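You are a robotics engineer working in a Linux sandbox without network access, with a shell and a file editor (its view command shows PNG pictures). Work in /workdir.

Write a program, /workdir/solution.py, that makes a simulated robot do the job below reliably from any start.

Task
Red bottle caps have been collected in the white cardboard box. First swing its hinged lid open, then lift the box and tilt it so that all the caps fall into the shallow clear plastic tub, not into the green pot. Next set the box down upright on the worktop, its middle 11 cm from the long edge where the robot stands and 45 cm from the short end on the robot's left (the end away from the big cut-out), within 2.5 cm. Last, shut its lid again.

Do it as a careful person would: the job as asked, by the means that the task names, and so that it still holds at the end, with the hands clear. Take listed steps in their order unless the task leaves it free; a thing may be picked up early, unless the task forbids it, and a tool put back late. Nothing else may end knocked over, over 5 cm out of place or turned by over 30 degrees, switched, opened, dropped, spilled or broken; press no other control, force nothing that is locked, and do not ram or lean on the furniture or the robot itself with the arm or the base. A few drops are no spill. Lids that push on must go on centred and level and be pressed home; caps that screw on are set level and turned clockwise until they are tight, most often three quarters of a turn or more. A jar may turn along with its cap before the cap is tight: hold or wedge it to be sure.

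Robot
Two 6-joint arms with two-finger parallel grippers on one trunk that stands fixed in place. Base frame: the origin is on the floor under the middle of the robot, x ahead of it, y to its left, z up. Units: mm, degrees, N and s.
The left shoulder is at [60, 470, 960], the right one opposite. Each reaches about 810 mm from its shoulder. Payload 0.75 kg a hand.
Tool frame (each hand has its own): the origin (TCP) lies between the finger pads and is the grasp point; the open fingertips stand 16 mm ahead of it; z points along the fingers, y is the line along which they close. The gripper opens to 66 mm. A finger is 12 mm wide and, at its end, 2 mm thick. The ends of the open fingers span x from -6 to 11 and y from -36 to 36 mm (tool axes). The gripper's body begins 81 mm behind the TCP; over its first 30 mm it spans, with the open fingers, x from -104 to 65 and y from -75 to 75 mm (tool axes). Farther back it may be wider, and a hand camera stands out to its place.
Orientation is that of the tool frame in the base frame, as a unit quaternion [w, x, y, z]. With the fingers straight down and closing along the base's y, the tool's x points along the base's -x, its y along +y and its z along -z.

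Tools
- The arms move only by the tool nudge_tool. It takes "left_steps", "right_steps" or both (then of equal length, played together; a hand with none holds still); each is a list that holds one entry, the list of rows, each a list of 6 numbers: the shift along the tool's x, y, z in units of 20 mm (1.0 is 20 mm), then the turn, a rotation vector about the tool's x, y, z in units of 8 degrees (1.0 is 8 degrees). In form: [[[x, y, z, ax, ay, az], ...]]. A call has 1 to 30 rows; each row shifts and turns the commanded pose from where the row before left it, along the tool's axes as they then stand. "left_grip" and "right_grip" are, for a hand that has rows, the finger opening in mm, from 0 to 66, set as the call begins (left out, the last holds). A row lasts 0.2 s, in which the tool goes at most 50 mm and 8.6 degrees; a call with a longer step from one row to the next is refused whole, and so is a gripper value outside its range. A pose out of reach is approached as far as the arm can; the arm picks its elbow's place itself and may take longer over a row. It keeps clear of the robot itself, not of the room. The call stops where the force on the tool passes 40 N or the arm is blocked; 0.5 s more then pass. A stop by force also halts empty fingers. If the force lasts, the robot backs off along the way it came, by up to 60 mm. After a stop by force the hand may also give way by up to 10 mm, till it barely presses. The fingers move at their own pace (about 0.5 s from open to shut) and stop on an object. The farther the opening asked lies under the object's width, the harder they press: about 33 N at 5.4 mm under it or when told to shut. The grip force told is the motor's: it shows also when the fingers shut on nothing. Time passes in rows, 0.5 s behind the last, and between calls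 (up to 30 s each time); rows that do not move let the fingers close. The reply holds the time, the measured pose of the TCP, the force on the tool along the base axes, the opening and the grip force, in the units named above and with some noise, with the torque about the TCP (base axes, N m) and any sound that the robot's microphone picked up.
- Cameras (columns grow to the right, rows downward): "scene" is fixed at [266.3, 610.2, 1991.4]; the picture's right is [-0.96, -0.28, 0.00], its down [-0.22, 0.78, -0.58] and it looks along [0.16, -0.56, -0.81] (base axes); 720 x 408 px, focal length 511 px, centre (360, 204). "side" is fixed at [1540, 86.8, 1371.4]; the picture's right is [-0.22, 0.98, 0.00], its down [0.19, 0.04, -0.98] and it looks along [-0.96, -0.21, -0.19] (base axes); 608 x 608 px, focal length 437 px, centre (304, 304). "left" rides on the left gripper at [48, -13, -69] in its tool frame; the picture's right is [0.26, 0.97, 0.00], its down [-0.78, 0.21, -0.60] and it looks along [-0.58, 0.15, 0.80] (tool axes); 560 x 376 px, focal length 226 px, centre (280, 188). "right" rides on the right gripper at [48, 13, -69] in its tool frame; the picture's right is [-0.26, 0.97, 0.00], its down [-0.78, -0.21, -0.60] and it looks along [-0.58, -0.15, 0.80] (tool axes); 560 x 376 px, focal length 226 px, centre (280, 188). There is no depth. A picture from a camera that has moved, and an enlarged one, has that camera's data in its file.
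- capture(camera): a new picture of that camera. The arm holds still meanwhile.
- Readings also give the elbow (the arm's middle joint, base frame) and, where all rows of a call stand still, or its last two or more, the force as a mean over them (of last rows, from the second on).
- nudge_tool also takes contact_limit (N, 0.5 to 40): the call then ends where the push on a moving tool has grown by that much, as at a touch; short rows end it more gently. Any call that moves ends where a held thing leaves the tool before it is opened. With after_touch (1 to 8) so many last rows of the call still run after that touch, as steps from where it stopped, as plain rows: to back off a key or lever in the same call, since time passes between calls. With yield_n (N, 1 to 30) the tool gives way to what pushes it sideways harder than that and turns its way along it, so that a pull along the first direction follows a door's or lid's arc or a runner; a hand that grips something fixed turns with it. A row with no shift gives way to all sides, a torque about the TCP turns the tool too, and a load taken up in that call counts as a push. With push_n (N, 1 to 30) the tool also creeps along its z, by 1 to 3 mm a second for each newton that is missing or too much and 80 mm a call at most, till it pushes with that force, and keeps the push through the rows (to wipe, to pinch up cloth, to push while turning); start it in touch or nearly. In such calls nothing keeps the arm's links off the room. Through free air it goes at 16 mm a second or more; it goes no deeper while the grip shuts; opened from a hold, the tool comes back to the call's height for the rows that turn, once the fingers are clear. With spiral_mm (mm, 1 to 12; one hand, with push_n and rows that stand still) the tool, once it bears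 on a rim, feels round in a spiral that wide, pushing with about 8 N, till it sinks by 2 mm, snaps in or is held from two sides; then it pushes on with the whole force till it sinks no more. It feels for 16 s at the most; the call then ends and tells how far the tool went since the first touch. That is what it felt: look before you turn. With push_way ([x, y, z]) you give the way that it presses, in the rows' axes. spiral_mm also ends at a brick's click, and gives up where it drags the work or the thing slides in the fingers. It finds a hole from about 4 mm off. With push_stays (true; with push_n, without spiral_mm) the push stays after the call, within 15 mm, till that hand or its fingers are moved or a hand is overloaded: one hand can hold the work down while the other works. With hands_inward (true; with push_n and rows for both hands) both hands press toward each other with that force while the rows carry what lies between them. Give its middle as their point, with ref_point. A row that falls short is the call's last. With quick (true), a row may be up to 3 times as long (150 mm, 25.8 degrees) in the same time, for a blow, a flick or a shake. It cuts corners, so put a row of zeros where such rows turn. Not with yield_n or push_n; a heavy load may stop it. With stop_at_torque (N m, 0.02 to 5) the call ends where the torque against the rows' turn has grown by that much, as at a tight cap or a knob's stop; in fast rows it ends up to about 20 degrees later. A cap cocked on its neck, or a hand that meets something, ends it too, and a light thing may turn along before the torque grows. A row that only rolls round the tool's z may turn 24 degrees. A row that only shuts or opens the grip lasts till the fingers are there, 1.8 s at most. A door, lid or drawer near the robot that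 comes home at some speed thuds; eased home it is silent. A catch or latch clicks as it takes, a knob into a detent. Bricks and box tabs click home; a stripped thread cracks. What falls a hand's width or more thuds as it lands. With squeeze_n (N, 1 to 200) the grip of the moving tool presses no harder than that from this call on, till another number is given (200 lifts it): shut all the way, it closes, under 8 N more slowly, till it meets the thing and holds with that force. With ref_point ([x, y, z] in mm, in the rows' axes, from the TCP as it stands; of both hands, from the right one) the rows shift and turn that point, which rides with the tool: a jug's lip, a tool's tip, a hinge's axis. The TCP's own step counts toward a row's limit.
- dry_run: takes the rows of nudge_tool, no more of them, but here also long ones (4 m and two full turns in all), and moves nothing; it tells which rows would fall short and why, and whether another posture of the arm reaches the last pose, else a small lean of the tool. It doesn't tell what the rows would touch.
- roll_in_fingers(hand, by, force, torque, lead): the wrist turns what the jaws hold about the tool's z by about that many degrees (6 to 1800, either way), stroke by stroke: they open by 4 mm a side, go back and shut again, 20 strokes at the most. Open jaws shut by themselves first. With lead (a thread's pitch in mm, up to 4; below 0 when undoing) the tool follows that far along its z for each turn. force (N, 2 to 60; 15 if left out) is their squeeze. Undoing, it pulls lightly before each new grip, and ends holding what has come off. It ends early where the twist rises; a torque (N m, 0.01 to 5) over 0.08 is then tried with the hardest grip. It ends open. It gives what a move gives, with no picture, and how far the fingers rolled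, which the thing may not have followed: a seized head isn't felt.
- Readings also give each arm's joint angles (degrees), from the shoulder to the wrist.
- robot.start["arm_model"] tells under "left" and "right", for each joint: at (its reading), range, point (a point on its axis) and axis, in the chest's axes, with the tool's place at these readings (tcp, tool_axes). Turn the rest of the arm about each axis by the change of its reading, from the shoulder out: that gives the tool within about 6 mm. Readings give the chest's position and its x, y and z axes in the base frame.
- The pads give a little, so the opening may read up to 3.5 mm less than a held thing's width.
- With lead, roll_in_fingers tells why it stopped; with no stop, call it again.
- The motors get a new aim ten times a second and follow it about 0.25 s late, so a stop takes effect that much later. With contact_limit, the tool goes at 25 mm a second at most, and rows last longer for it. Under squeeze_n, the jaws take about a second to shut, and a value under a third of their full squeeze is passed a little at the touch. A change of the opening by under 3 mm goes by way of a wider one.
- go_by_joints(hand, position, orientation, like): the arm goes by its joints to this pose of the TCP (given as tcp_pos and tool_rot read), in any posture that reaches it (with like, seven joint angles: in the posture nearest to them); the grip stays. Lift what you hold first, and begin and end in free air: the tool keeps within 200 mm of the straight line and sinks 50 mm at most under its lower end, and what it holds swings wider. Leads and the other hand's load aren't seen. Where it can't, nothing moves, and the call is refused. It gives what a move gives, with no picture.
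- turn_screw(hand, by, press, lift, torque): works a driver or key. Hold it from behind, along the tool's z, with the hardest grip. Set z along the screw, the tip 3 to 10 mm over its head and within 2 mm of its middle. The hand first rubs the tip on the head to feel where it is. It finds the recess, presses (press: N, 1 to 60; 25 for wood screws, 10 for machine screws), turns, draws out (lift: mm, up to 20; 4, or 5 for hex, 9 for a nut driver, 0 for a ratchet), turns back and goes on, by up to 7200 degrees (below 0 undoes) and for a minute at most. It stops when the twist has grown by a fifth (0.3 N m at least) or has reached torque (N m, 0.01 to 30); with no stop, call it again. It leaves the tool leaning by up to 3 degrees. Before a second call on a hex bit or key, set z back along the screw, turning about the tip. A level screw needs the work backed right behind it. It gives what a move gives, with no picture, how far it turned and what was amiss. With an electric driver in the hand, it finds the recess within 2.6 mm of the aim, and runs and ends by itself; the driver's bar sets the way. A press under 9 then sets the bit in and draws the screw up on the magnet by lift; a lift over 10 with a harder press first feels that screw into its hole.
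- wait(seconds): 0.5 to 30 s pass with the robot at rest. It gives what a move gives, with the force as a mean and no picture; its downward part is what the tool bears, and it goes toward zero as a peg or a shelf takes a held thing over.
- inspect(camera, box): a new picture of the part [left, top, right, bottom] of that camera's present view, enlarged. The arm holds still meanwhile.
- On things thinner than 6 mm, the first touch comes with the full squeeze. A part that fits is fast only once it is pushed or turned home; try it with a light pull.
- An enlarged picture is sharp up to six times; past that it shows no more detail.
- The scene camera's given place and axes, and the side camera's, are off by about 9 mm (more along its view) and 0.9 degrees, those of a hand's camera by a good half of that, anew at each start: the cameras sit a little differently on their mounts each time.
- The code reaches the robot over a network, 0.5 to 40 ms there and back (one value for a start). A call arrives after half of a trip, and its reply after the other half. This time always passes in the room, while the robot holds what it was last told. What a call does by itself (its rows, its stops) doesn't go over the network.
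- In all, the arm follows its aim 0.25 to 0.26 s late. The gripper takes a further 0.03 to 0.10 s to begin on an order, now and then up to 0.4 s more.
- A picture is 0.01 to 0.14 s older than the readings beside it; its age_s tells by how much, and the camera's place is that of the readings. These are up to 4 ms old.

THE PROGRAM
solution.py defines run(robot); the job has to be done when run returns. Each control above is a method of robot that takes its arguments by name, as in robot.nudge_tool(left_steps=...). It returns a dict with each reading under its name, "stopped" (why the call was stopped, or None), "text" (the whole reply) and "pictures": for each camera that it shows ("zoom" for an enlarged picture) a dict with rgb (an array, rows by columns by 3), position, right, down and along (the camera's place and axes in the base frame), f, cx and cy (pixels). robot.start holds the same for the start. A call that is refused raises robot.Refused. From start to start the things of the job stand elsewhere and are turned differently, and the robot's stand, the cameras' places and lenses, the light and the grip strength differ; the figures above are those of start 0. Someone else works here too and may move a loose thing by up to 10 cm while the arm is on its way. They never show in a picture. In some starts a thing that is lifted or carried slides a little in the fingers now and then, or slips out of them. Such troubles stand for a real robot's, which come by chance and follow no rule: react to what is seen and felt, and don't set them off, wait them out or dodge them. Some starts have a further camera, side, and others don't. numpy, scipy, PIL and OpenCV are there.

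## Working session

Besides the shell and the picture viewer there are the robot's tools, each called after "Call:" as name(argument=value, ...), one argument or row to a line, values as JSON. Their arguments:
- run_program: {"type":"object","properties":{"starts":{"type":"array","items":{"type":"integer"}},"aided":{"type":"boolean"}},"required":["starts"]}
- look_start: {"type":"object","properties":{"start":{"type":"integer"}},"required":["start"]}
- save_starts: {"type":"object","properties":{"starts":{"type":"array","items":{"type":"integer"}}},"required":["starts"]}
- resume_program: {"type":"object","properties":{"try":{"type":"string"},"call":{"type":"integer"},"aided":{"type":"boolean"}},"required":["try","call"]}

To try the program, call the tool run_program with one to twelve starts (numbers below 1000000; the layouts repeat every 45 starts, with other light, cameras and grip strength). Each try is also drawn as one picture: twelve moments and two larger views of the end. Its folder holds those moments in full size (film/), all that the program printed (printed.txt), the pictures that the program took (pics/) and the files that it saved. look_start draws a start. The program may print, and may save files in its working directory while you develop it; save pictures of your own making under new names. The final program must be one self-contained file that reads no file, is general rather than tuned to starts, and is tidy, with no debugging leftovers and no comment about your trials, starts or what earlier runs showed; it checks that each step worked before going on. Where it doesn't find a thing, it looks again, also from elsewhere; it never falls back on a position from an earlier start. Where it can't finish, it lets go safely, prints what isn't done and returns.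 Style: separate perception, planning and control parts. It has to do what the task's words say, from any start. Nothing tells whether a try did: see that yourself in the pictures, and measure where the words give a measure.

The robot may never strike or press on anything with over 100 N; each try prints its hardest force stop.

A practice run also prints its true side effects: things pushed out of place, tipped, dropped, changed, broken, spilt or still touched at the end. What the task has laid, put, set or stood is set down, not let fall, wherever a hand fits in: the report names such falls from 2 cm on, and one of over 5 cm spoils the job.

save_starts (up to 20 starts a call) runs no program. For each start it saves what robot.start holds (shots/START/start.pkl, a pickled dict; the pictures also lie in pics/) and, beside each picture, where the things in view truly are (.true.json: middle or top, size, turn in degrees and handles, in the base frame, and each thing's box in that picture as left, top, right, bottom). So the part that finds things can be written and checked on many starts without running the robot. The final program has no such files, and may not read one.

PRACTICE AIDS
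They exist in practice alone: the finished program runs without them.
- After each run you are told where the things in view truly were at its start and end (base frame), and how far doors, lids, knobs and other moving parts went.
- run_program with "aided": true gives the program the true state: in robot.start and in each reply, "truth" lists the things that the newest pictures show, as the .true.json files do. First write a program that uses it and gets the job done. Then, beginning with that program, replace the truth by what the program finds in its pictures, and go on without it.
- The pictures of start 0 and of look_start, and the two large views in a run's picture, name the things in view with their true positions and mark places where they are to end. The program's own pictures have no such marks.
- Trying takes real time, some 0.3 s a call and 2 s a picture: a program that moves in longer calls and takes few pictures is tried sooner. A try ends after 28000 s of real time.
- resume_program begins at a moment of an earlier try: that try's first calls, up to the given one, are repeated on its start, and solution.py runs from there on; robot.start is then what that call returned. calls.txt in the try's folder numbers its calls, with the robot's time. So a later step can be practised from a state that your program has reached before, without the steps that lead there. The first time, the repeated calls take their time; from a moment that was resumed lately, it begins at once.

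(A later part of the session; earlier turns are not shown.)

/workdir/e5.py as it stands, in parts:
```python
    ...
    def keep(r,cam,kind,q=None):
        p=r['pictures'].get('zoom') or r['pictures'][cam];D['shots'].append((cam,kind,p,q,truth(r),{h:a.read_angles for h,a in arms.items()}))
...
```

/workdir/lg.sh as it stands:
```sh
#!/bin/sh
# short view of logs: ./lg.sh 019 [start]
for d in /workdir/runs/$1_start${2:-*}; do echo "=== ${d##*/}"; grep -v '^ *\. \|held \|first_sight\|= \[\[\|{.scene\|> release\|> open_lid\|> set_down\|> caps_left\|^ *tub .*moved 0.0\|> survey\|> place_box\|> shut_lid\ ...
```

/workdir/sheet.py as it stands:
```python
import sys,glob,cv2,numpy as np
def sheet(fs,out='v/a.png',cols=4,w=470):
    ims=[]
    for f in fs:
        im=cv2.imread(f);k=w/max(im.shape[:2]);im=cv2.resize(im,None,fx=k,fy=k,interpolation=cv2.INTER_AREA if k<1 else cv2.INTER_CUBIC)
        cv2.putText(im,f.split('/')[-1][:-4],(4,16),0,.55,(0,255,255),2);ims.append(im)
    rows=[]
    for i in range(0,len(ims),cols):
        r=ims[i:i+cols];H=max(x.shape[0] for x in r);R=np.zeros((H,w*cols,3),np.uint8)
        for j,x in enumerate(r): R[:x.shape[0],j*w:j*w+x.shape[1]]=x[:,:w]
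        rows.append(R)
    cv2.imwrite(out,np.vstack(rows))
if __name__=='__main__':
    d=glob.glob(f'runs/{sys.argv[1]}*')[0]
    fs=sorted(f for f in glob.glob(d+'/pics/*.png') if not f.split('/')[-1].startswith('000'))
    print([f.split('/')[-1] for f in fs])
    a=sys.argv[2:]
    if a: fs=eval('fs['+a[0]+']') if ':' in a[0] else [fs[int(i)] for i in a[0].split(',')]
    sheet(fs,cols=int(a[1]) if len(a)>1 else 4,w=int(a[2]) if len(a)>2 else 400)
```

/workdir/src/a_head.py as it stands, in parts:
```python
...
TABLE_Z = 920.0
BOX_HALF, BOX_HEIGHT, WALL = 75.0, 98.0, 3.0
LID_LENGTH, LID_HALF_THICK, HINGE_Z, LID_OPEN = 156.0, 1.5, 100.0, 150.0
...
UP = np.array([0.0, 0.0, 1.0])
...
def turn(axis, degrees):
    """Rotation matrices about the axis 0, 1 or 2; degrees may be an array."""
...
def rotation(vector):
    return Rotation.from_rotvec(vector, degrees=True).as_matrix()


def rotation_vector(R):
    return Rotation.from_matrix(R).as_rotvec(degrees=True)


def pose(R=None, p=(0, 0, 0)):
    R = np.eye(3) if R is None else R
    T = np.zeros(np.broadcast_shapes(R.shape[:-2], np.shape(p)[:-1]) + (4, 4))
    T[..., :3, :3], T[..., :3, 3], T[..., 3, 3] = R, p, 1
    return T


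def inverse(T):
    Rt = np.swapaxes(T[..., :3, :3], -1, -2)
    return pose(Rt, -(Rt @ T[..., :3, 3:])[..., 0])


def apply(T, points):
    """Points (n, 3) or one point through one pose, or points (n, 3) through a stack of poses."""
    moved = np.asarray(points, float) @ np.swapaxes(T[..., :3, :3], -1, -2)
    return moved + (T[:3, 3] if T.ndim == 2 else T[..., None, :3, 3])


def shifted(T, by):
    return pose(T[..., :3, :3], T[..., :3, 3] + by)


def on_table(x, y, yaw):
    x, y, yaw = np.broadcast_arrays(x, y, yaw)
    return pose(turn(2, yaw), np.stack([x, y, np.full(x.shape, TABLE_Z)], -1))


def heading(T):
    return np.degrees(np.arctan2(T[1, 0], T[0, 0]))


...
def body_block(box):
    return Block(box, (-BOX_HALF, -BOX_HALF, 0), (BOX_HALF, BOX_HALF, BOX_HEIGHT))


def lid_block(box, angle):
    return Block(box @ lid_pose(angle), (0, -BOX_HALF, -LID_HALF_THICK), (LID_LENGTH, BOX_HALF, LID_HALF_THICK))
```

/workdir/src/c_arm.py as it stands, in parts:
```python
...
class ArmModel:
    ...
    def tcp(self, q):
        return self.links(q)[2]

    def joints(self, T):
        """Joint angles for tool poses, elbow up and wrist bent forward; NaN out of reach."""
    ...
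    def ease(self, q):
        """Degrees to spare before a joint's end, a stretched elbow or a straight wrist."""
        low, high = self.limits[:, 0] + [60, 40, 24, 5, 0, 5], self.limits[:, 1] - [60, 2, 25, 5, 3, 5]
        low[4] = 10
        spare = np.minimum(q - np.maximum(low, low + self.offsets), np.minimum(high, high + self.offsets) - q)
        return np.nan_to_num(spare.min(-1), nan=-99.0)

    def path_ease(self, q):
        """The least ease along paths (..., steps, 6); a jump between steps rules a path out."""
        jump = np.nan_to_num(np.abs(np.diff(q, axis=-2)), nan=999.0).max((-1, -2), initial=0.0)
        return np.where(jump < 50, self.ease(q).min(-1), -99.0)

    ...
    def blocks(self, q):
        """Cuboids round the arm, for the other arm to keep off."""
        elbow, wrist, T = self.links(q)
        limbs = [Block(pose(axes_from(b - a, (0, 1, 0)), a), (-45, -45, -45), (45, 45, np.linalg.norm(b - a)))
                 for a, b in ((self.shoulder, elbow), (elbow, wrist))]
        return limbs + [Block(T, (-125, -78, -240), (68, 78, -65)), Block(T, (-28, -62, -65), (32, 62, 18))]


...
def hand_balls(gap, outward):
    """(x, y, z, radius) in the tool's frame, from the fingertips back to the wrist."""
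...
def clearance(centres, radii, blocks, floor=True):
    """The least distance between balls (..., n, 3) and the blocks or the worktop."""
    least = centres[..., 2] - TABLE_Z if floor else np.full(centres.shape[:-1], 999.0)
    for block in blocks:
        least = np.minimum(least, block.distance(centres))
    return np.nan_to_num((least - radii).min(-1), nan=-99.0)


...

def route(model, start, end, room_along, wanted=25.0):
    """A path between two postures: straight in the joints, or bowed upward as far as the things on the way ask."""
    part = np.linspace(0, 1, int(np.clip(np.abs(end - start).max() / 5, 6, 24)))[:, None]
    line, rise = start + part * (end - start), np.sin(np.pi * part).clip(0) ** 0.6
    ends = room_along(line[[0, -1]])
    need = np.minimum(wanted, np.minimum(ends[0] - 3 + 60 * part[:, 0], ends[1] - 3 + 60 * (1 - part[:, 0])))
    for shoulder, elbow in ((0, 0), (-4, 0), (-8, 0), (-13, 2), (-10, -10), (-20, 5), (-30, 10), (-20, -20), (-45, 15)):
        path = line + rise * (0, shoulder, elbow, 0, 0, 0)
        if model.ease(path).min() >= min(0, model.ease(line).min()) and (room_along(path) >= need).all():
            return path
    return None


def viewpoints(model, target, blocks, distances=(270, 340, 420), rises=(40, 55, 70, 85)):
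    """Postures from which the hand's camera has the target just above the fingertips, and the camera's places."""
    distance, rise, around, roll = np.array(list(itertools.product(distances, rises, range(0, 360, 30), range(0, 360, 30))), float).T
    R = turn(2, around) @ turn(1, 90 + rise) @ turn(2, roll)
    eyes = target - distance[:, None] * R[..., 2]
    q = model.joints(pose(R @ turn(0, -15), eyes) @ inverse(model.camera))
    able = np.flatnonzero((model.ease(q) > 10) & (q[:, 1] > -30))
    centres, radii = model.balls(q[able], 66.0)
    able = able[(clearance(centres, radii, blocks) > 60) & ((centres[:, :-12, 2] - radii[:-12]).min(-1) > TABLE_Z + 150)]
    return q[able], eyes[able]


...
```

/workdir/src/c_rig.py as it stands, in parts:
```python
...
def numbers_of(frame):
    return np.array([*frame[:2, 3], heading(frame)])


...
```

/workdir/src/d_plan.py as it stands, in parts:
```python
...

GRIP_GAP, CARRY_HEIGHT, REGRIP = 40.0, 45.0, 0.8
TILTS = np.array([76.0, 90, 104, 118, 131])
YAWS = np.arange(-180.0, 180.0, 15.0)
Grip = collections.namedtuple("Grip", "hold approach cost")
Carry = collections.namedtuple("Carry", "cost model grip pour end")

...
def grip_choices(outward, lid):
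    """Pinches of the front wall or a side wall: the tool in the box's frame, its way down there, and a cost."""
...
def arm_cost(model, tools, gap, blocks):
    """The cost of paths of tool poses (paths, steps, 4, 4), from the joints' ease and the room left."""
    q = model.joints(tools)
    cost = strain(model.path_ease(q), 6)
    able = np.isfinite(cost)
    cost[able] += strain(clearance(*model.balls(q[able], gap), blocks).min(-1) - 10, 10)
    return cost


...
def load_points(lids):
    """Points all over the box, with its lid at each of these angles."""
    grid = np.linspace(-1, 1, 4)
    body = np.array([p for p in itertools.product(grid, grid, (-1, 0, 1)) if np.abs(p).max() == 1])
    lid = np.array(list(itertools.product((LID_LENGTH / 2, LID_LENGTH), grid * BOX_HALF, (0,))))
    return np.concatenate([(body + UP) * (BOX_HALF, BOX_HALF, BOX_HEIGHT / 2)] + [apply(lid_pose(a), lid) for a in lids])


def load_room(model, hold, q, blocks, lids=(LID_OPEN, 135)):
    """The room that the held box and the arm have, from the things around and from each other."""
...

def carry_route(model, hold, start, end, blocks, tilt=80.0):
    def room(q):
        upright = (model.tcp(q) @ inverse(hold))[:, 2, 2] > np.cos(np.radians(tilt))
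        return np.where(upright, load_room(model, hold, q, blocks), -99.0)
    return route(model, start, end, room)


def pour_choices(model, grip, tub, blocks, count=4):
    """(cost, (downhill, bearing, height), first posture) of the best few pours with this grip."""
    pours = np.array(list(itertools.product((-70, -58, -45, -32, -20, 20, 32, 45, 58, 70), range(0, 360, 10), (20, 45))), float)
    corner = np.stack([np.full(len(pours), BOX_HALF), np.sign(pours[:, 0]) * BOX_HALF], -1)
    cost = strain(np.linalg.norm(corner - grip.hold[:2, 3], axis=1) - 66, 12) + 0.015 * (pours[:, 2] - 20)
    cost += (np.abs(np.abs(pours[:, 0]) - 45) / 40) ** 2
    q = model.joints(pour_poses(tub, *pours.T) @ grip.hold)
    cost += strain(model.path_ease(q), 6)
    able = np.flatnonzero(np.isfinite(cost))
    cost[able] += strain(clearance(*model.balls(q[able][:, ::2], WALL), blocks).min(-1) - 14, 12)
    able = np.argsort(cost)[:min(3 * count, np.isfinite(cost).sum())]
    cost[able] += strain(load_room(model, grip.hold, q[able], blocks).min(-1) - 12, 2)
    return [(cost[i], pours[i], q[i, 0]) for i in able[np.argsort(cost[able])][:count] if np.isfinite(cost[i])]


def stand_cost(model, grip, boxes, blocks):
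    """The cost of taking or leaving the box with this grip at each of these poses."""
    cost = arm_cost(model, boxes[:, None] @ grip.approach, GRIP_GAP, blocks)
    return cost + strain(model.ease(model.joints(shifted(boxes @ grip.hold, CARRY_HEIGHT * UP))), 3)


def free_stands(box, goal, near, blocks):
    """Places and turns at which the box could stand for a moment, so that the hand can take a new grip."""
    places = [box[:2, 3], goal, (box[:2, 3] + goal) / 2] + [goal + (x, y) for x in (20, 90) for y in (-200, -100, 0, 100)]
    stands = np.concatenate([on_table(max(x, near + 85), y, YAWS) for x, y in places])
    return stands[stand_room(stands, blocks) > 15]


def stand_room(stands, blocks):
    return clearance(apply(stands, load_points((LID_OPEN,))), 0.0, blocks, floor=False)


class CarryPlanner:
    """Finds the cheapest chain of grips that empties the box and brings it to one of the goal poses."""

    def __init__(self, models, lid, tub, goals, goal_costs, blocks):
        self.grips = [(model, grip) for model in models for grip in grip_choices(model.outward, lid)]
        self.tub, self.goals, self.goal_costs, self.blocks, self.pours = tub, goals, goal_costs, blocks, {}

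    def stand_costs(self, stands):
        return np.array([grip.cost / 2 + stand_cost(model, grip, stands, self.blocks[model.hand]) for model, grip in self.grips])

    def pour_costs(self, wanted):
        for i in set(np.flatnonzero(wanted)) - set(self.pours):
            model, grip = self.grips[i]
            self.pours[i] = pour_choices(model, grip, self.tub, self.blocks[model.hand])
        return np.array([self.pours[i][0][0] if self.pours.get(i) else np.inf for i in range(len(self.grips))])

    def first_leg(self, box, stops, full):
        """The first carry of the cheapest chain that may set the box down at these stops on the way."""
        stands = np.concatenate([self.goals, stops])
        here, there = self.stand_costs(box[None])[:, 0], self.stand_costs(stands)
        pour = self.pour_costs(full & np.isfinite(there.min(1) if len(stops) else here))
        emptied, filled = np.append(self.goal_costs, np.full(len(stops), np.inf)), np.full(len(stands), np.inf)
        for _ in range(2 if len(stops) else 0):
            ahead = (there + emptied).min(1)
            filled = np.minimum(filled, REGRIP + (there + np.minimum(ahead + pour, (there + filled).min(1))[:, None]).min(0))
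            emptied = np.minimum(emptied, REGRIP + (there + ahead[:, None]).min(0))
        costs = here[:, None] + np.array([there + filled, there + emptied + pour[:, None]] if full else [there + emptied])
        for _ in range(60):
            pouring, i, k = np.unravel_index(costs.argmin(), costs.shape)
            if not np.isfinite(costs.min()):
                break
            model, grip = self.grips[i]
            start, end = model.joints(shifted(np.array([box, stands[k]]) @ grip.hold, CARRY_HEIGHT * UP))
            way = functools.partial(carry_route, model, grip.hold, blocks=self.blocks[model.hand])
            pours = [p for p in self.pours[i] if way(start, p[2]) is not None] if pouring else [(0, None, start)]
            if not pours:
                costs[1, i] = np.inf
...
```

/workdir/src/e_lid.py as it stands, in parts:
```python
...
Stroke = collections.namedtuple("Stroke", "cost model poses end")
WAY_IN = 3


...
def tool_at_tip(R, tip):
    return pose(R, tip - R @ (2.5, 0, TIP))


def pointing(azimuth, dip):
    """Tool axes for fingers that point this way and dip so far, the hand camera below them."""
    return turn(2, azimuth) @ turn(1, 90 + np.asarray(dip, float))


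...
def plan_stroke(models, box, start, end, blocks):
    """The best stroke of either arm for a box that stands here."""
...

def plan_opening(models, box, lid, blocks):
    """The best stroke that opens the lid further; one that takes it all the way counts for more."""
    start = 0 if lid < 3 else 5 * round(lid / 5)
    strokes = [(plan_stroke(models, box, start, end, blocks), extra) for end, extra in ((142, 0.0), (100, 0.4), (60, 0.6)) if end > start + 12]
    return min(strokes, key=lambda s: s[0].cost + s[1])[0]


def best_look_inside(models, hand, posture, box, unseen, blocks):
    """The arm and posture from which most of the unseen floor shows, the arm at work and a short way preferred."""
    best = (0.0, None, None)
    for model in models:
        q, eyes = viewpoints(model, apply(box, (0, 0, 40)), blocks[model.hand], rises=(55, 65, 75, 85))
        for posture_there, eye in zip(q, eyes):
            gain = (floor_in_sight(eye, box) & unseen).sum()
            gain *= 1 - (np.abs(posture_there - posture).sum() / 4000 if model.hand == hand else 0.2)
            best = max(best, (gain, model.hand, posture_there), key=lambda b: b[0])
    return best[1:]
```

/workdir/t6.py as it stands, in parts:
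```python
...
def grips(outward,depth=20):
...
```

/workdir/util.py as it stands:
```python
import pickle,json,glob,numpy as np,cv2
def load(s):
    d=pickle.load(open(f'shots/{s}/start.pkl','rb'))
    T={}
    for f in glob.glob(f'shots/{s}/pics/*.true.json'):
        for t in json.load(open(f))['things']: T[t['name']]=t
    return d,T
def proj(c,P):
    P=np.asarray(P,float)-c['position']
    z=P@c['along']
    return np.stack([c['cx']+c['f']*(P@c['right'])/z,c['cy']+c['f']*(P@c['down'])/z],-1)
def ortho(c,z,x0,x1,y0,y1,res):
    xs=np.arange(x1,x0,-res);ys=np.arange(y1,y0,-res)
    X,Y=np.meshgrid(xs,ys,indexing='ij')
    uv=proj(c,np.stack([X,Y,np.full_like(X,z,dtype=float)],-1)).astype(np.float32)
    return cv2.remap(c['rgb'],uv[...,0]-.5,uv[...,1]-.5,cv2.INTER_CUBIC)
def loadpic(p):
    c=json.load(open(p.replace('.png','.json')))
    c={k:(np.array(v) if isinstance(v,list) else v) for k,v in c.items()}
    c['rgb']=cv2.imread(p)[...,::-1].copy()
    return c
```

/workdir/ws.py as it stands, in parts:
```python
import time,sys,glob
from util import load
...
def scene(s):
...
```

```bash
cd /workdir; cut -c1-250 runs/019_start8/log.txt | tail -42 | grep -v '^ *\. locate_box'; ./lg.sh 019 28; ./lg.sh 019 13
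```

```text
> tip_out call 128 t 187.9
      . locate_tub [403.1 253.2  62.4] [65. 41.]
  tub [403.  252.8  62.3] moved 0.0 | TRUE [407.0, -2.0, 1018.0] yaw -90 tilt 0 lid 150.0 tub [403.0, 253.0] [130]
      . locate_held_box [63. 39. 10.] ev 138
  held [ 495.4  274.8 1106.6] yaw 123 tilt 69.7 lid 150.0 slide [-0.3  3.6 -2.7] [ 0.5  8.5 -0.3] gap 1.8 | TRUE [496.0, 274.0, 1105.0] yaw 176 tilt 70 lid 150.0 tub [403.0, 253.0] [135]
      . locate_tub [402.9 253.3  62.1] [48. 40.]
  tub [403.  252.8  62.3] moved 0.0 | TRUE [495.0, 274.0, 1105.0] yaw 176 tilt 70 lid 150.0 tub [403.0, 253.0] [137]
      !! 139 nudge_tool None ['heard: thud']
      . locate_held_box [42. 37. 11.] ev 126
  held [ 484.   277.1 1090. ] yaw 123 tilt 70.5 lid 150.0 slide [ 8.   3.4 -4. ] [ 0.4 15.9  0.1] gap 1.8 | TRUE [484.0, 277.0, 1088.0] yaw 177 tilt 70 lid 148.4 tub [402.0, 253.0] [144]
> set_down call 144 t 207.1
  X set_down: ValueError cannot convert float NaN to integer
Traceback (most recent call last):
  File "solution.py", line 1644, in run
    try: _run(R)
         ~~~~^^^
  File "solution.py", line 1587, in run
    job.attempt(step)
    ~~~~~~~~~~~^^^^^^
  File "solution.py", line 1574, in attempt
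    return step()
  File "solution.py", line 1532, in empty_box
    self.carry()
    ~~~~~~~~~~^^
  File "solution.py", line 1525, in carry
    self.set_down(carry.end)
    ~~~~~~~~~~~~~^^^^^^^^^^^
  File "solution.py", line 1622, in g
    try: r=f(self,*a,**k)
           ~^^^^^^^^^^^^^
  File "solution.py", line 1503, in set_down
    self.carry_to(model.joints(shifted(stand @ self.hold, CARRY_HEIGHT * UP)))
    ~~~~~~~~~~~~~^^^^^^^^^^^^^^^^^^^^^^^^^^^^^^^^^^^^^^^^^^^^^^^^^^^^^^^^^^^^^
  File "solution.py", line 1473, in carry_to
    path = carry_route(self.arm.model, self.hold, self.arm.planned, posture, self.blocks(self.arm.hand, with_box=False))
  File "solution.py", line 941, in carry_route
    return route(model, start, end, room)
  File "solution.py", line 573, in route
    part = np.linspace(0, 1, int(np.clip(np.abs(end - start).max() / 5, 6, 24)))[:, None]
                             ~~~^^^^^^^^^^^^^^^^^^^^^^^^^^^^^^^^^^^^^^^^^^^^^^^
ValueError: cannot convert float NaN to integer
END calls 144 t 207.1 cpu 31 [('brush wash bottle cap', [350.0, 223.0, 932.0])]
=== 019_start28
 box [ 520.4 -118.1 89.4] tub [581.1 181.3 -2.9] near 469.4 left 290.8 | TRUE [518, -114] yaw 90 lid -0 tub [577, 185]
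 > swing call 43 t 76 ('left', 0.35, 60)
 box [ 520.3 -126.5 92.1] lid 54 moved 12.6 off [-41.1 32.7] | TRUE [518, -122] yaw 93 lid 53.8 [57]
 > swing call 57 t 99.3 ('right', 0.11, 142)
 box [ 520.3 -126.9 92.3] lid 139 moved 0.7 off [-41.1 32.3] | TRUE [518, -122] yaw 93 lid 138.7 [73]
> pick_up call 73 t 122 ('right', 4.31, None, ([581.4, -59.2, 165. ]), ([ 74., -15., 76.]), ([ 0., -64., -77.]))
 X set_down: Upset there is no free way for the box
> recover call 84 t 138.6
 box [ 522.1 -125. 92. ] lid 141 moved 2.9 off [-39.3 34.2] | TRUE [520, -121] yaw 92 lid 140.4 [101]
> pick_up call 101 t 147.9 ('right', 4.35, None, ([581.4, -59.2, 165. ]), ([ 74., -15., 76.]), ([ 0., -64., -77.]))
 X set_down: Upset there is no free way for the box
> recover call 115 t 160.1
 box [ 523.3 -124.5 91.7] lid 143 moved 1.8 off [-38.1 34.7] | TRUE [521, -120] yaw 92 lid 142.1 [131]
> pick_up call 131 t 168.7 ('right', 4.39, None, ([581.4, -59.2, 165. ]), ([ 74., -15., 76.]), ([ 0., -64., -77.]))
 X set_down: Upset there is no free way for the box
> recover call 144 t 180.1
 box [ 524.1 -124.6 91.4] lid 150 moved 1.2 off [-37.3 34.6] | TRUE [521, -120] yaw 92 lid 150 [161]
> pick_up call 161 t 189.8 ('right', 4.42, None, ([581.4, -59.2, 165. ]), ([ 74., -15., 76.]), ([ 0., -64., -77.]))
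 X set_down: Upset there is no free way for the box
Not done: pour the caps into the tub, set the box down at its place, shut the lid (there is no free way for the box).
END calls 173 t 201.2 cpu 38 [('brush wash bottle cap', [550, -118, 975])]
=== 019_start13
 box [564. -52.6 90.2] tub [463.4 209.6 114. ] near 370.4 left 404.6 | TRUE [557, -56] yaw 90 lid -0 tub [459, 206]
 > swing call 43 t 69.2 ('left', 0.96, 60)
 box [565.6 -61.4 92.4] lid 53 moved 12.5 off [103.2 -16. ] | TRUE [559, -65] yaw 92 lid 53.5 [60]
 > swing call 60 t 93 ('right', 0.12, 142)
 box [565.9 -61.4 92.4] lid 140 moved 0.4 off [103.5 -16. ] | TRUE [559, -65] yaw 92 lid 139.8 [77]
> pick_up call 77 t 116.9 ('left', 1.97, ([-58., 40., 20.]), ([462.4, -45.4, 90. ]), ([-15., 74., 76.]), ([-87., 0., -50.]))
> tip_out call 95 t 137.8
 box [463.8 -45.9 90. ] lid 150 moved 1.5 off [ 1.4 -0.5] | TRUE [458, -49] yaw 90 lid 150 [132]
= False
> finish call 136 t 173
 > swing call 136 t 173 ('right', 0.07, 0)
 box [ 473.7 -143.3 90.2] lid 0 moved 98.5 off [ 11.3 -97.9] | TRUE [467, -145] yaw 90 lid -0 [156]
 box [ 473.7 -143.2 90.3] lid 0 moved 0.2 off [ 11.3 -97.8] | TRUE [467, -145] yaw 90 lid -0 [159]
 > swing call 159 t 202.5 ('right', 0.62, 142)
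 box [ 474.5 -149.1 91.8] lid 138 moved 8.8 off [ 12.1 -103.7] | TRUE [468, -151] yaw 91 lid 137.6 [173]
 > pick_up call 173 t 220.8 ('right', 0.24, None, ([462.4, -45.4, 90. ]), ([15., 74., 76.]), ([ 34., -0., -94.]))
 box [463.9 -45.8 90.1] lid 141 moved 1.7 off [ 1.5 -0.4] | TRUE [458, -48] yaw 90 lid 141.1 [201]
 > swing call 201 t 245.5 ('right', 0.07, 0)
 box [463.8 -45.7 90.1] lid 0 moved 0.2 off [ 1.4 -0.3] | TRUE [458, -48] yaw 90 lid -0 [214]
 box [463.9 -45.6 90. ] lid 0 moved 0.2 off [ 1.5 -0.3] | TRUE [458, -48] yaw 90 lid -0 [217]
Done: the caps are in the tub, and the box stands shut at its place.
END calls 217 t 267.7 cpu 34 [('brush wash bottle cap', [511, 181, 932])]
```

```bash
cd /workdir && grep -h 'pick_up\|held \[' runs/019_start8/log.txt | cut -c1-170; for s in 0 12 13 32 42 43; do grep -h 'pick_up' runs/019_start$s/log.txt | sed 's/array//g' | cut -c1-150;  grep -h 'held \[' runs/019_start$s/log.txt | sed 's/.*slide//; s/| TRUE.*//' | tr '\n' ';' | sed 's/  */ /g; s/gap//g' | cut -c1-330; echo; done; python3 sheet.py 019_start8 -11: 4 400 >/dev/null
```

```text
> pick_up call 75 t 129.1 ('right', 1.55, None, array([405. ,  -2.2, -90. ]), array([-15., -74.,  76.]), array([-77.,   0., -64.]))
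  held [ 545.6   35.4 1013.1] yaw -91 tilt 0.4 lid 140.0 slide [-0.5  1.  -0.2] [-0.2  0.  -0.1] gap 1.8 | TRUE [545.0, 37.0, 1012.0] yaw -91 tilt 1 lid 140.2 tub [403.0,
  held [ 406.    -4.  1007.2] yaw -91 tilt 1.5 lid 140.0 slide [ 3.8 -0.5 -0.8] [-0.4 -1.4 -0.9] gap 1.8 | TRUE [405.0, -1.0, 1008.0] yaw -90 tilt 1 lid 140.7 tub [403.0,
  held [403.1  -2.3 974.6] yaw -90 tilt 1.0 lid 140.0 slide [ 3.8  1.2 -2. ] [-0.3 -0.8 -0.5] gap 1.8 | TRUE [403.0, -1.0, 974.0] yaw -90 tilt 0 lid 140.9 tub [403.0, 253
> pick_up call 111 t 167.8 ('left', 0.49, array([ 45., 190.,  20.]), array([405. ,  -2.2, -90. ]), array([ 15., -74.,  76.]), array([ 34.,  -0., -94.]))
  held [ 406.    -4.5 1018.2] yaw -90 tilt 0.8 lid 150.0 slide [ 2.  -0.3  2. ] [-0.4  0.6  0.3] gap 1.8 | TRUE [406.0, -2.0, 1018.0] yaw -90 tilt 0 lid 150.0 tub [403.0,
  held [ 495.4  274.8 1106.6] yaw 123 tilt 69.7 lid 150.0 slide [-0.3  3.6 -2.7] [ 0.5  8.5 -0.3] gap 1.8 | TRUE [496.0, 274.0, 1105.0] yaw 176 tilt 70 lid 150.0 tub [403
  held [ 484.   277.1 1090. ] yaw 123 tilt 70.5 lid 150.0 slide [ 8.   3.4 -4. ] [ 0.4 15.9  0.1] gap 1.8 | TRUE [484.0, 277.0, 1088.0] yaw 177 tilt 70 lid 148.4 tub [402
> pick_up call 75 t 118.3 ('left', 0.86, ([-58.,  50.,  20.]), ([509.4,  -8.1,  90. ]), ([-15.,  74.,  76.]), ([-77.,   0., -64.]))
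 [-1. -1.1 0.6] [0. 0.1 0.2]  1.8 ; [ 1.3 -3.2 -0.7] [0. 0.1 0.4]  1.8 ; [ 0.9 -3.5 -0.8] [-0.2 -0.3 0.2]  1.8 ; [-0.8 -1.3 0.3] [0. 0.1 0.1]  1.8 ; [-0.8 -1.4 0.9] [-0.1 0.2 0.2]  1.8 ;

> pick_up call 57 t 95.7 ('right', 1.35, ([ 20., 280.,  45.]), ([ 354.2, -158.3,   90. ]), ([-15., -74.,  76.]), ([   0.,    0., -100.]))
 [ 0.1 -0.5 1.6] [ 0.3 -0. -0.2]  2.0 ; [ 1.2 -0.9 -1.1] [-0.3 -0.2 -0.7]  2.0 ; [ 1.1 -1.4 -0.6] [-0.3 -0.3 -0.4]  2.0 ; [0.8 0.3 1.5] [ 0.3 -0.1 -0.1]  2.0 ; [ 1.1 -0.2 1.6] [ 0.4 -0.4 -0.2]  2.0 ;

> pick_up call 77 t 116.9 ('left', 1.97, ([-58.,  40.,  20.]), ([462.4, -45.4,  90. ]), ([-15.,  74.,  76.]), ([-87.,   0., -50.]))
    > pick_up call 173 t 220.8 ('right', 0.24, None, ([462.4, -45.4,  90. ]), ([15., 74., 76.]), ([ 34.,  -0., -94.]))
 [-0.8 0.1 -4.3] [0.1 0.2 0.7]  2.0 ; [ 6.7 -1.7 -5.1] [-0.2 -0.1 0.3]  2.0 ; [ 6.7 -1.5 -4.7] [-0.1 -0.2 0.3]  2.0 ; [ 5.8 -0.8 -4.2] [0.2 0.3 0.7]  2.0 ; [ 7.1 -0.6 -4.5] [0.3 0.3 0.7]  2.0 ; [-0.9 1.3 1.9] [ 0.5 0.2 -0.6]  2.0 ; [-0.2 0.4 2.1] [ 0.7 0.3 -0.6]  2.0 ; [-0. 0.1 2.5] [ 0.7 0.4 -0.7]  2.0 ;

> pick_up call 60 t 100.8 ('left', 0.5, ([-45., 120.,  20.]), ([356.3,  -5. ,   0. ]), ([15., 74., 76.]), ([ 34.,  -0., -94.]))
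 [0.4 2. 3.5] [ 0.1 -0.1 0.4]  2.0 ; [-5.4 -1.4 0.5] [0.4 0.3 0.6]  2.0 ; [ 0.3 -0.8 -0.5] [0.3 3.8 0.6]  2.0 ; [4.7 1.4 2.2] [0.2 4.3 0.2]  2.0 ; [4.1 1.4 2. ] [0.2 4.4 0.2]  2.0 ;

> pick_up call 61 t 97.8 ('right', 2.55, None, ([430.3,  -9.7,  15. ]), ([ 15., -74.,  76.]), ([ 34.,  -0., -94.]))
> pick_up call 93 t 128.8 ('left', 2.09, ([-58.,  80.,  45.]), ([ 410.3, -109.7,   75. ]), ([74., 15., 84.]), ([  0., -64., -77.]))
 [1.2 0.4 0.6] [ 0. -0.1 -0.1]  2.0 ; [0.5 1.5 0.1] [ 0.2 -0. -0.2]  2.0 ; [-0.2 1.5 -0.4] [ 0.2 0. -0.2]  2.0 ; [-1.2 -2. 0.7] [-0.4 0.3 0.9]  2.0 ; [-4.9 0.9 -1.8] [-2.6 -0.8 2.7]  2.0 ; [-5.5 0.9 -2.7] [-3.2 -1.1 3.1]  2.0 ; [-1.1 -2.1 0.8] [-0.5 0.5 1.9]  2.0 ; [-1.6 -1. 0.6] [-0.8 0.2 2.1]  2.0 ;

> pick_up call 60 t 97.6 ('left', 0.87, ([-45., 110.,  20.]), ([463.7,  38.7,   0. ]), ([15., 74., 76.]), ([ 34.,  -0., -94.]))
 [-3.2 2.4 -4.4] [-0.1 0.6 -0.2]  2.0 ; [-7.1 -3.7 -6.3] [-0.2 -1.2 0. ]  2.0 ; [-5.8 -2.7 -6.3] [ 0.1 -1.8 0.1]  2.0 ; [-0.4 2.3 -3.3] [-0.3 -0.9 0.2]  2.0 ; [-1.7 2.7 -3.2] [-0.3 0.3 -0.1]  2.0 ;
```

View /workdir/v/a.png

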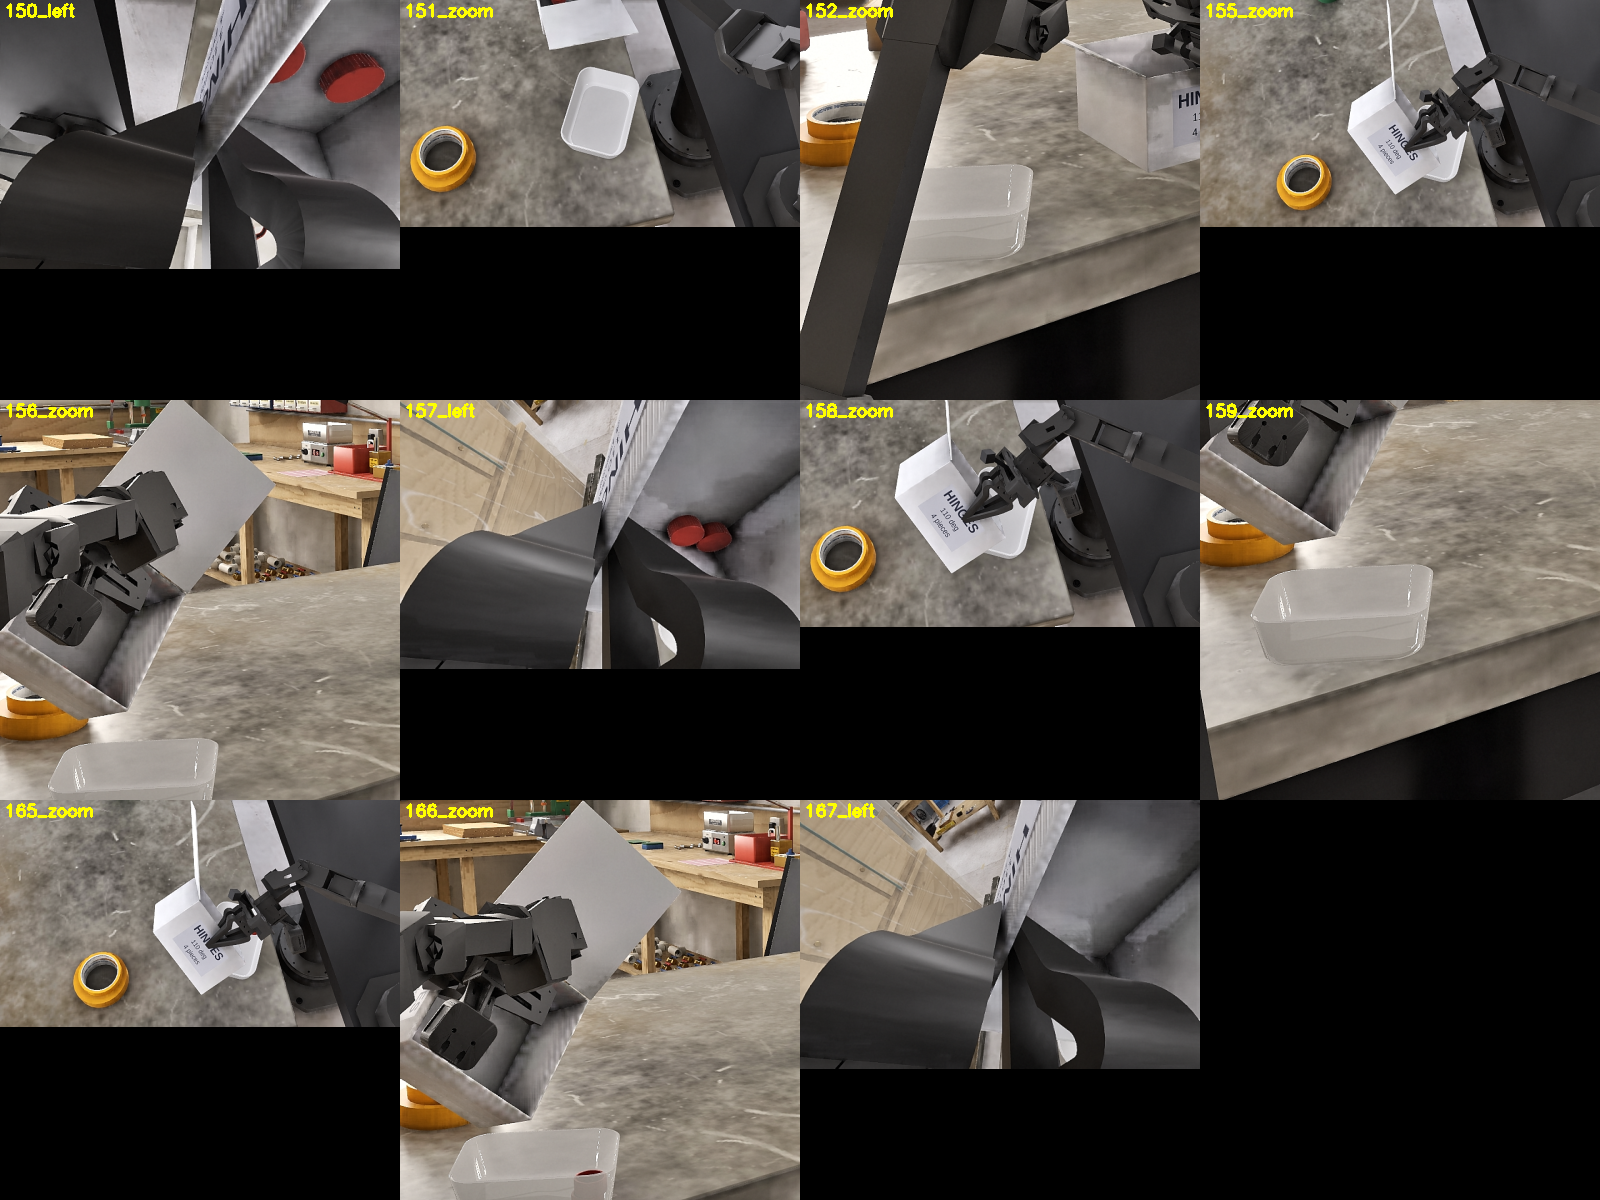

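```bash
cd /workdir && python3 - <<'E'
s=open('src/c_arm.py').read()
a=s.index('def route(');b=s.index('def viewpoints')
s=s[:a]+'''def route(model, start, end, room_along, wanted=25.0):
    """A path between two postures: straight in the joints or in space, or bowed upward as far as the things ask."""
    if not np.isfinite([start, end]).all():
        return None
    part = np.linspace(0, 1, int(np.clip(np.abs(end - start).max() / 5, 6, 24)))[:, None]
    line, rise = start + part * (end - start), np.sin(np.pi * part).clip(0) ** 0.6
    A, B = model.tcp([start, end])
    direct = pose(A[:3, :3] @ rotation(part * rotation_vector(A[:3, :3].T @ B[:3, :3])), A[:3, 3] + part * (B - A)[:3, 3])
    paths = [line] + [model.joints(shifted(direct, height * rise * UP)) for height in (0, 40)]
    paths += [line + rise * (0, shoulder, elbow, 0, 0, 0) for shoulder, elbow in
              ((-4, 0), (-8, 0), (-13, 2), (-10, -10), (-20, 5), (-30, 10), (-20, -20), (-45, 15))]
    ends = room_along(line[[0, -1]])
    need = np.minimum(wanted, np.minimum(ends[0] - 3 + 60 * part[:, 0], ends[1] - 3 + 60 * (1 - part[:, 0])))
    for path in paths:
        if model.path_ease(path) >= min(0, model.ease(line).min()) - 0.1 and (room_along(path) >= need).all():
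            return path
    return None


'''+s[b:]
open('src/c_arm.py','w').write(s)

s=open('src/d_plan.py').read()
a=s.index('def carry_route');b=s.index('def pour_choices')
s=s[:a]+'''def carry_route(model, hold, start, end, blocks, wanted=25.0):
    """A path on which the held box never tips so far that caps could leave it."""
    def room(q):
        upright = (model.tcp(q) @ inverse(hold))[:, 2, 2] > np.cos(np.radians(SAFE_TILT))
        return np.where(upright, load_room(model, hold, q, blocks), -99.0)
    return route(model, start, end, room, wanted)


'''+s[b:]
s=s.replace('TILTS = np.array([76.0, 90, 104, 118, 131])','TILTS, SAFE_TILT = np.array([76.0, 90, 104, 118, 131]), 88.0')
s=s.replace('def pour_choices(model, grip, tub, blocks, count=4):','def pour_choices(model, hold, tub, blocks, count=4, slack=0.0):')
a=s.index('def pour_choices');b=s.index('def stand_cost')
s=s[:a]+s[a:b].replace('grip.hold','hold').replace('model.path_ease(q), 6','model.path_ease(q) + slack, 6').replace(".min(-1) - 14, 12)",".min(-1) - 14 + slack, 12)").replace("axis=1) - 66, 12)","axis=1) - 66 + 3 * slack, 12)")+s[b:]
a=s.index('def free_stands')
s=s[:a]+'''def stand_room(stands, blocks):
    return clearance(apply(stands, load_points((LID_OPEN,))), 0.0, blocks, floor=False)


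def free_stands(box, goal, near, blocks):
    """Places and turns at which the box could stand for a moment, so that the hand can take a new grip."""
    places = [box[:2, 3], goal, (box[:2, 3] + goal) / 2] + [goal + (x, y) for x in (-10, 70) for y in (-200, -100, -50, 50, 100)]
    stands = np.concatenate([on_table(max(x, near + 80), y, YAWS) for x, y in places])
    return stands[stand_room(stands, blocks) > 15]


def landing(model, grip, hold, stand):
    """Tool poses above the stand, at the first touch and at rest, or None out of reach.

    Where the box has turned in the fingers too far for the arm to level it, it lands on an edge and the worktop levels it.
    """
    corners = np.array(list(itertools.product((-BOX_HALF, BOX_HALF), (-BOX_HALF, BOX_HALF), (0,))))
    slid = rotation_vector(grip.hold[:3, :3].T @ hold[:3, :3])
    for part in (1.0, 0.5, 0.0):
        rest = stand @ pose(grip.hold[:3, :3] @ rotation(part * slid), hold[:3, 3])
        hanging = apply(rest @ inverse(hold), corners)
        touch = shifted(rest, (apply(stand, corners) - hanging)[hanging[:, 2].argmin()])
        poses = np.array([shifted(touch, CARRY_HEIGHT * UP), touch, rest])
        if model.path_ease(model.joints(poses)) > -SLACK:
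            return poses
    return None


class CarryPlanner:
    """Finds the cheapest chain of grips that empties the box and brings it to one of the goal poses."""

    def __init__(self, models, lid, tub, goals, goal_costs, stops, blocks, failures):
        self.grips = [(model, grip) for model in models for grip in grip_choices(model.outward, lid)]
        self.grip_costs = np.array([grip.cost / 2 + failures[grip_name(model, grip)] for model, grip in self.grips])
        self.tub, self.goals, self.goal_costs, self.stops, self.blocks, self.pours = tub, goals, goal_costs, stops, blocks, {}

    def stand_costs(self, stands):
        return self.grip_costs[:, None] + [stand_cost(model, grip, stands, self.blocks[model.hand]) for model, grip in self.grips]

    def pour_costs(self, wanted):
        for i in set(np.flatnonzero(wanted)) - set(self.pours):
            model, grip = self.grips[i]
            self.pours[i] = pour_choices(model, grip.hold, self.tub, self.blocks[model.hand])
        return np.array([self.pours[i][0][0] if self.pours.get(i) else np.inf for i in range(len(self.grips))])

    def costs_to_go(self, stands, full, wanted=None):
        """What is still to come once a grip is taken, by (pouring with it or not, grip, next stand)."""
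        there, regrips = self.stand_costs(stands), 2 * (wanted is None)
        pour = self.pour_costs(full & (np.isfinite(there.min(1)) if wanted is None else wanted))
        emptied, filled = np.append(self.goal_costs, np.full(len(stands) - len(self.goals), np.inf)), np.full(len(stands), np.inf)
        for _ in range(regrips):
            ahead = (there + emptied).min(1)
            filled = np.minimum(filled, REGRIP + (there + np.minimum(ahead + pour, (there + filled).min(1))[:, None]).min(0))
            emptied = np.minimum(emptied, REGRIP + (there + ahead[:, None]).min(0))
        return np.array([there + filled, there + emptied + pour[:, None]] if full else [there + emptied])

    def first_leg(self, box, stands, costs):
        """The cheapest carry for which there is a free way."""
        for _ in range(60):
            pouring, i, k = np.unravel_index(costs.argmin(), costs.shape)
            if not np.isfinite(costs.min()):
                break
            model, grip = self.grips[i]
            start, end = model.joints(shifted(np.array([box, stands[k]]) @ grip.hold, CARRY_HEIGHT * UP))
            way = functools.partial(carry_route, model, grip.hold, blocks=self.blocks[model.hand])
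            pours = [p for p in self.pours[i] if way(start, p[2]) is not None] if pouring else [(0, None, start)]
            if not pours:
                costs[1, i] = np.inf
            elif way(pours[0][2], end) is not None:
                others = np.concatenate([stands[np.argsort(costs[pouring, i])[:12]], box[None], self.stops])
                return Carry(costs.min(), model, grip, pours[0][1], others)
            else:
                costs[pouring, i, k] = np.inf
        return Carry(np.inf, None, None, None, None)

    def plan(self, box, full):
        here, stands = self.stand_costs(box[None]), np.concatenate([self.goals, self.stops])
        direct = self.first_leg(box, self.goals, here + self.costs_to_go(self.goals, full, np.isfinite(here[:, 0])))
        if direct.cost < self.goal_costs.min() + 2.0:
            return direct
        return min(direct, self.first_leg(box, stands, here + self.costs_to_go(stands, full)), key=lambda c: c.cost)

    def costs_from(self, boxes, full):
        return (self.stand_costs(boxes) + self.costs_to_go(np.concatenate([self.goals, self.stops]), full).min((0, 2))[:, None]).min(0)


def grip_name(model, grip):
    return model.hand, grip.hold.tobytes()
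'''
s=s.replace('"cost model grip pour end"','"cost model grip pour ends"').replace('REGRIP = 40.0, 45.0, 0.8','REGRIP, SLACK = 40.0, 45.0, 0.8, 3.0')
open('src/d_plan.py','w').write(s)
E
cat > src/e_shove.py <<'E'


# ---------------------------------------------------------------- planning: sliding a box that is out of easy reach

Shove = collections.namedtuple("Shove", "cost model poses box")


def slide(contact, way, length, steps=4):
    """Poses of the box, in its first frame, as a fingertip that sticks at contact moves straight on."""
    frame, frames, arm = np.eye(4), [np.eye(4)], np.array([-contact[1], contact[0]])
    for _ in range(4 * steps):
        force = np.linalg.solve(np.eye(2) + np.outer(arm, arm) / 85.0 ** 2, frame[:2, :2].T @ way[:2] * length / (4 * steps))
        frame = frame @ pose(turn(2, np.degrees(arm @ force / 85.0 ** 2)), (*force, 0))
        frames.append(frame)
    return np.array(frames[::4])


@functools.cache
def shoves(outward, lid):
    """Pushes at a wall and drags on the shut lid, in the box's frame: for each, the box's poses and the tool's choices."""
    balls, found = hand_balls(0.0, outward), []
    parts, rest = [body_block(np.eye(4)), lid_block(np.eye(4), lid)], balls[:, 2] < -10
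    pushes = [(turn(2, wall) @ (BOX_HALF + 3, along, 65), wall + 180 + slant, turn(2, wall) @ (25, 0, 0), (35, 50, 65))
              for wall, along, slant in itertools.product((0, 90, 180, 270), (-55, 0, 55), (-30, 0, 30))]
    drags = [(np.array([0, 0, HINGE_Z - 2]), bearing, 25 * UP, (45, 60, 75)) for bearing in range(0, 360, 30) if lid < 3]
    for (contact, bearing, off, dips), length in itertools.product(pushes + drags, (45, 90)):
        way = turn(2, bearing)[:, 0]
        boxes = slide(contact, way, length)
        tips = contact + np.linspace(0, length, len(boxes))[:, None] * way
        tips = np.array([tips[0] + off + 80 * UP, tips[0] + off, *tips, tips[-1] + off, tips[-1] + off + 80 * UP])
        tools = np.array([tool_at_tip(pointing(azimuth, dip), tips) for azimuth in range(0, 360, 15) for dip in dips])
        centres = apply(inverse(boxes[[0, 0, *range(len(boxes)), -1, -1]]) @ tools, balls[rest, :3])
        room = clearance(centres, balls[rest, 3], parts, floor=False).min(-1)
        if room.max() > 2:
            found.append((boxes, tools[room > 2]))
    return found


def shove_choices(models, box, lid, near, blocks):
    """The shoves that an arm can make and that leave the box well on the worktop and clear of the other things."""
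    choices = []
    for model in models:
        for boxes, tools in shoves(model.outward, lid):
            boxes, tools = box @ boxes, box @ tools
            room = clearance(apply(boxes, load_points((lid,))), 0.0, blocks[model.hand], floor=False)
            if room[-1] > 25 and room.min() > min(room[0], 25) - 2 and boxes[-1, 0, 3] > min(near + 70, box[0, 3]):
                cost = arm_cost(model, tools, 0.0, blocks[model.hand])
                choices.append(Shove(cost.min(), model, tools[cost.argmin()], boxes[-1]))
    return [choice for choice in choices if np.isfinite(choice.cost)]


def plan_shove(models, box, lid, near, blocks, planner, full, ceiling=6.0):
    """The shove after which opening and carrying are easiest; its cost is that of all three."""
    choices = shove_choices(models, box, lid, near, blocks)
    if not choices:
        return Shove(np.inf, None, None, None)
    boxes = np.array([choice.box for choice in choices])
    costs = np.minimum(planner.costs_from(boxes, full), ceiling) + [0.5 * choice.cost for choice in choices]
    costs += np.linalg.norm(boxes[:, :2, 3] - planner.goals[0, :2, 3] + (60, 0), axis=1) / 400
    best = Shove(np.inf, None, None, None)
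    for i in np.argsort(costs):
        if costs[i] < best.cost:
            opening = min(plan_opening(models, boxes[i], lid, blocks).cost, ceiling) if lid < OPEN_ENOUGH else 0.0
            best = min(best, choices[i]._replace(cost=costs[i] + opening), key=lambda s: s.cost)
    return best
E
python3 - <<'E'
s=open('/workdir/src/e_lid.py').read()
s=s.replace("WAY_IN = 3\n","WAY_IN, OPEN_ENOUGH = 3, 125.0\n")
a=s.index('def plan_opening');b=s.index('def best_look_inside')
s=s[:a]+'''def plan_opening(models, box, lid, blocks):
    """The best stroke that opens the lid further; one that leaves a second stroke to be made costs that one too."""
    start, best = 0 if lid < 3 else 5 * round(lid / 5), Stroke(np.inf, None, None, None)
    for end in (142, 100, 60):
        if end > start + 12 and best.cost > 0.4:
            stroke = plan_stroke(models, box, start, end, blocks)
            if end < OPEN_ENOUGH and stroke.cost < best.cost:
                stroke = stroke._replace(cost=stroke.cost + 0.3 + plan_stroke(models, box, end - 5, 142, blocks).cost)
            best = min(best, stroke, key=lambda s: s.cost)
    return best


'''+s[b:]
open('/workdir/src/e_lid.py','w').write(s)
E
cat > t17.py <<'E'
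from ws import *
def planner(M,box,tub,goal,BL,lid=140):
    goals=on_table(*goal,YAWS);goals=goals[stand_room(goals,BL['left'][:3])>4]
    gc=np.array([plan_stroke(M.values(),g,150,0,BL).cost+0.3*np.sin(np.radians(2*heading(g)))**2 for g in goals])
    return CarryPlanner(M.values(),lid,tub,goals,gc,free_stands(box,goal,goal[0]-92,BL['left']),BL,collections.Counter())
def sim(s,box=None,tub=None):
    d,b,t,goal,M,BL=scene(s);goal=goal+(1,4);t0=time.time();box=b if box is None else box;out=[]
    P=planner(M,box,t,goal,BL)
    for _ in range(4):
        o=plan_opening(M.values(),box,0,BL).cost;c=P.plan(box,True).cost;out.append(f'{numbers_of(box)} open {o:.1f} carry {c:.1f}')
        if o<2.0 and c<3.5: break
        S=plan_shove(M.values(),box,0,goal[0]-92,BL,P,True)
        if S.cost>o+c-1: out.append(f'keep({S.cost:.1f})');break
        out.append(f'{S.model.hand[0]} {"drag" if S.poses[2,2,3]>TABLE_Z+100 else "push"} {S.cost:.1f}');box=S.box
    print(s,' | '.join(out),round(time.time()-t0),flush=True)
if __name__=='__main__':
    for s in map(int,sys.argv[1:]): sim(s)
E
python3 t17.py 10 18 28 42 43 12 13
```

```text
10 [ 574. -145.   90.] open inf carry 1.4 | r drag 1.6 | [ 529.  -222.9   90. ] open 0.6 carry 0.5 15
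18 [ 464. -158.   -1.] open 3.0 carry 1.9 | r push 2.7 | [ 478.1 -116.6   28.2] open 0.7 carry 1.7 19
28 [ 518. -114.   90.] open 0.7 carry 3.1 4
42 [503. -39.   0.] open 1.5 carry 2.4 11
43 [501.  76.   0.] open 2.5 carry 0.6 | keep(2.2) 10
12 [487. -87.   0.] open 1.5 carry 1.3 1
13 [557. -56.  90.] open 1.4 carry 2.3 7
```

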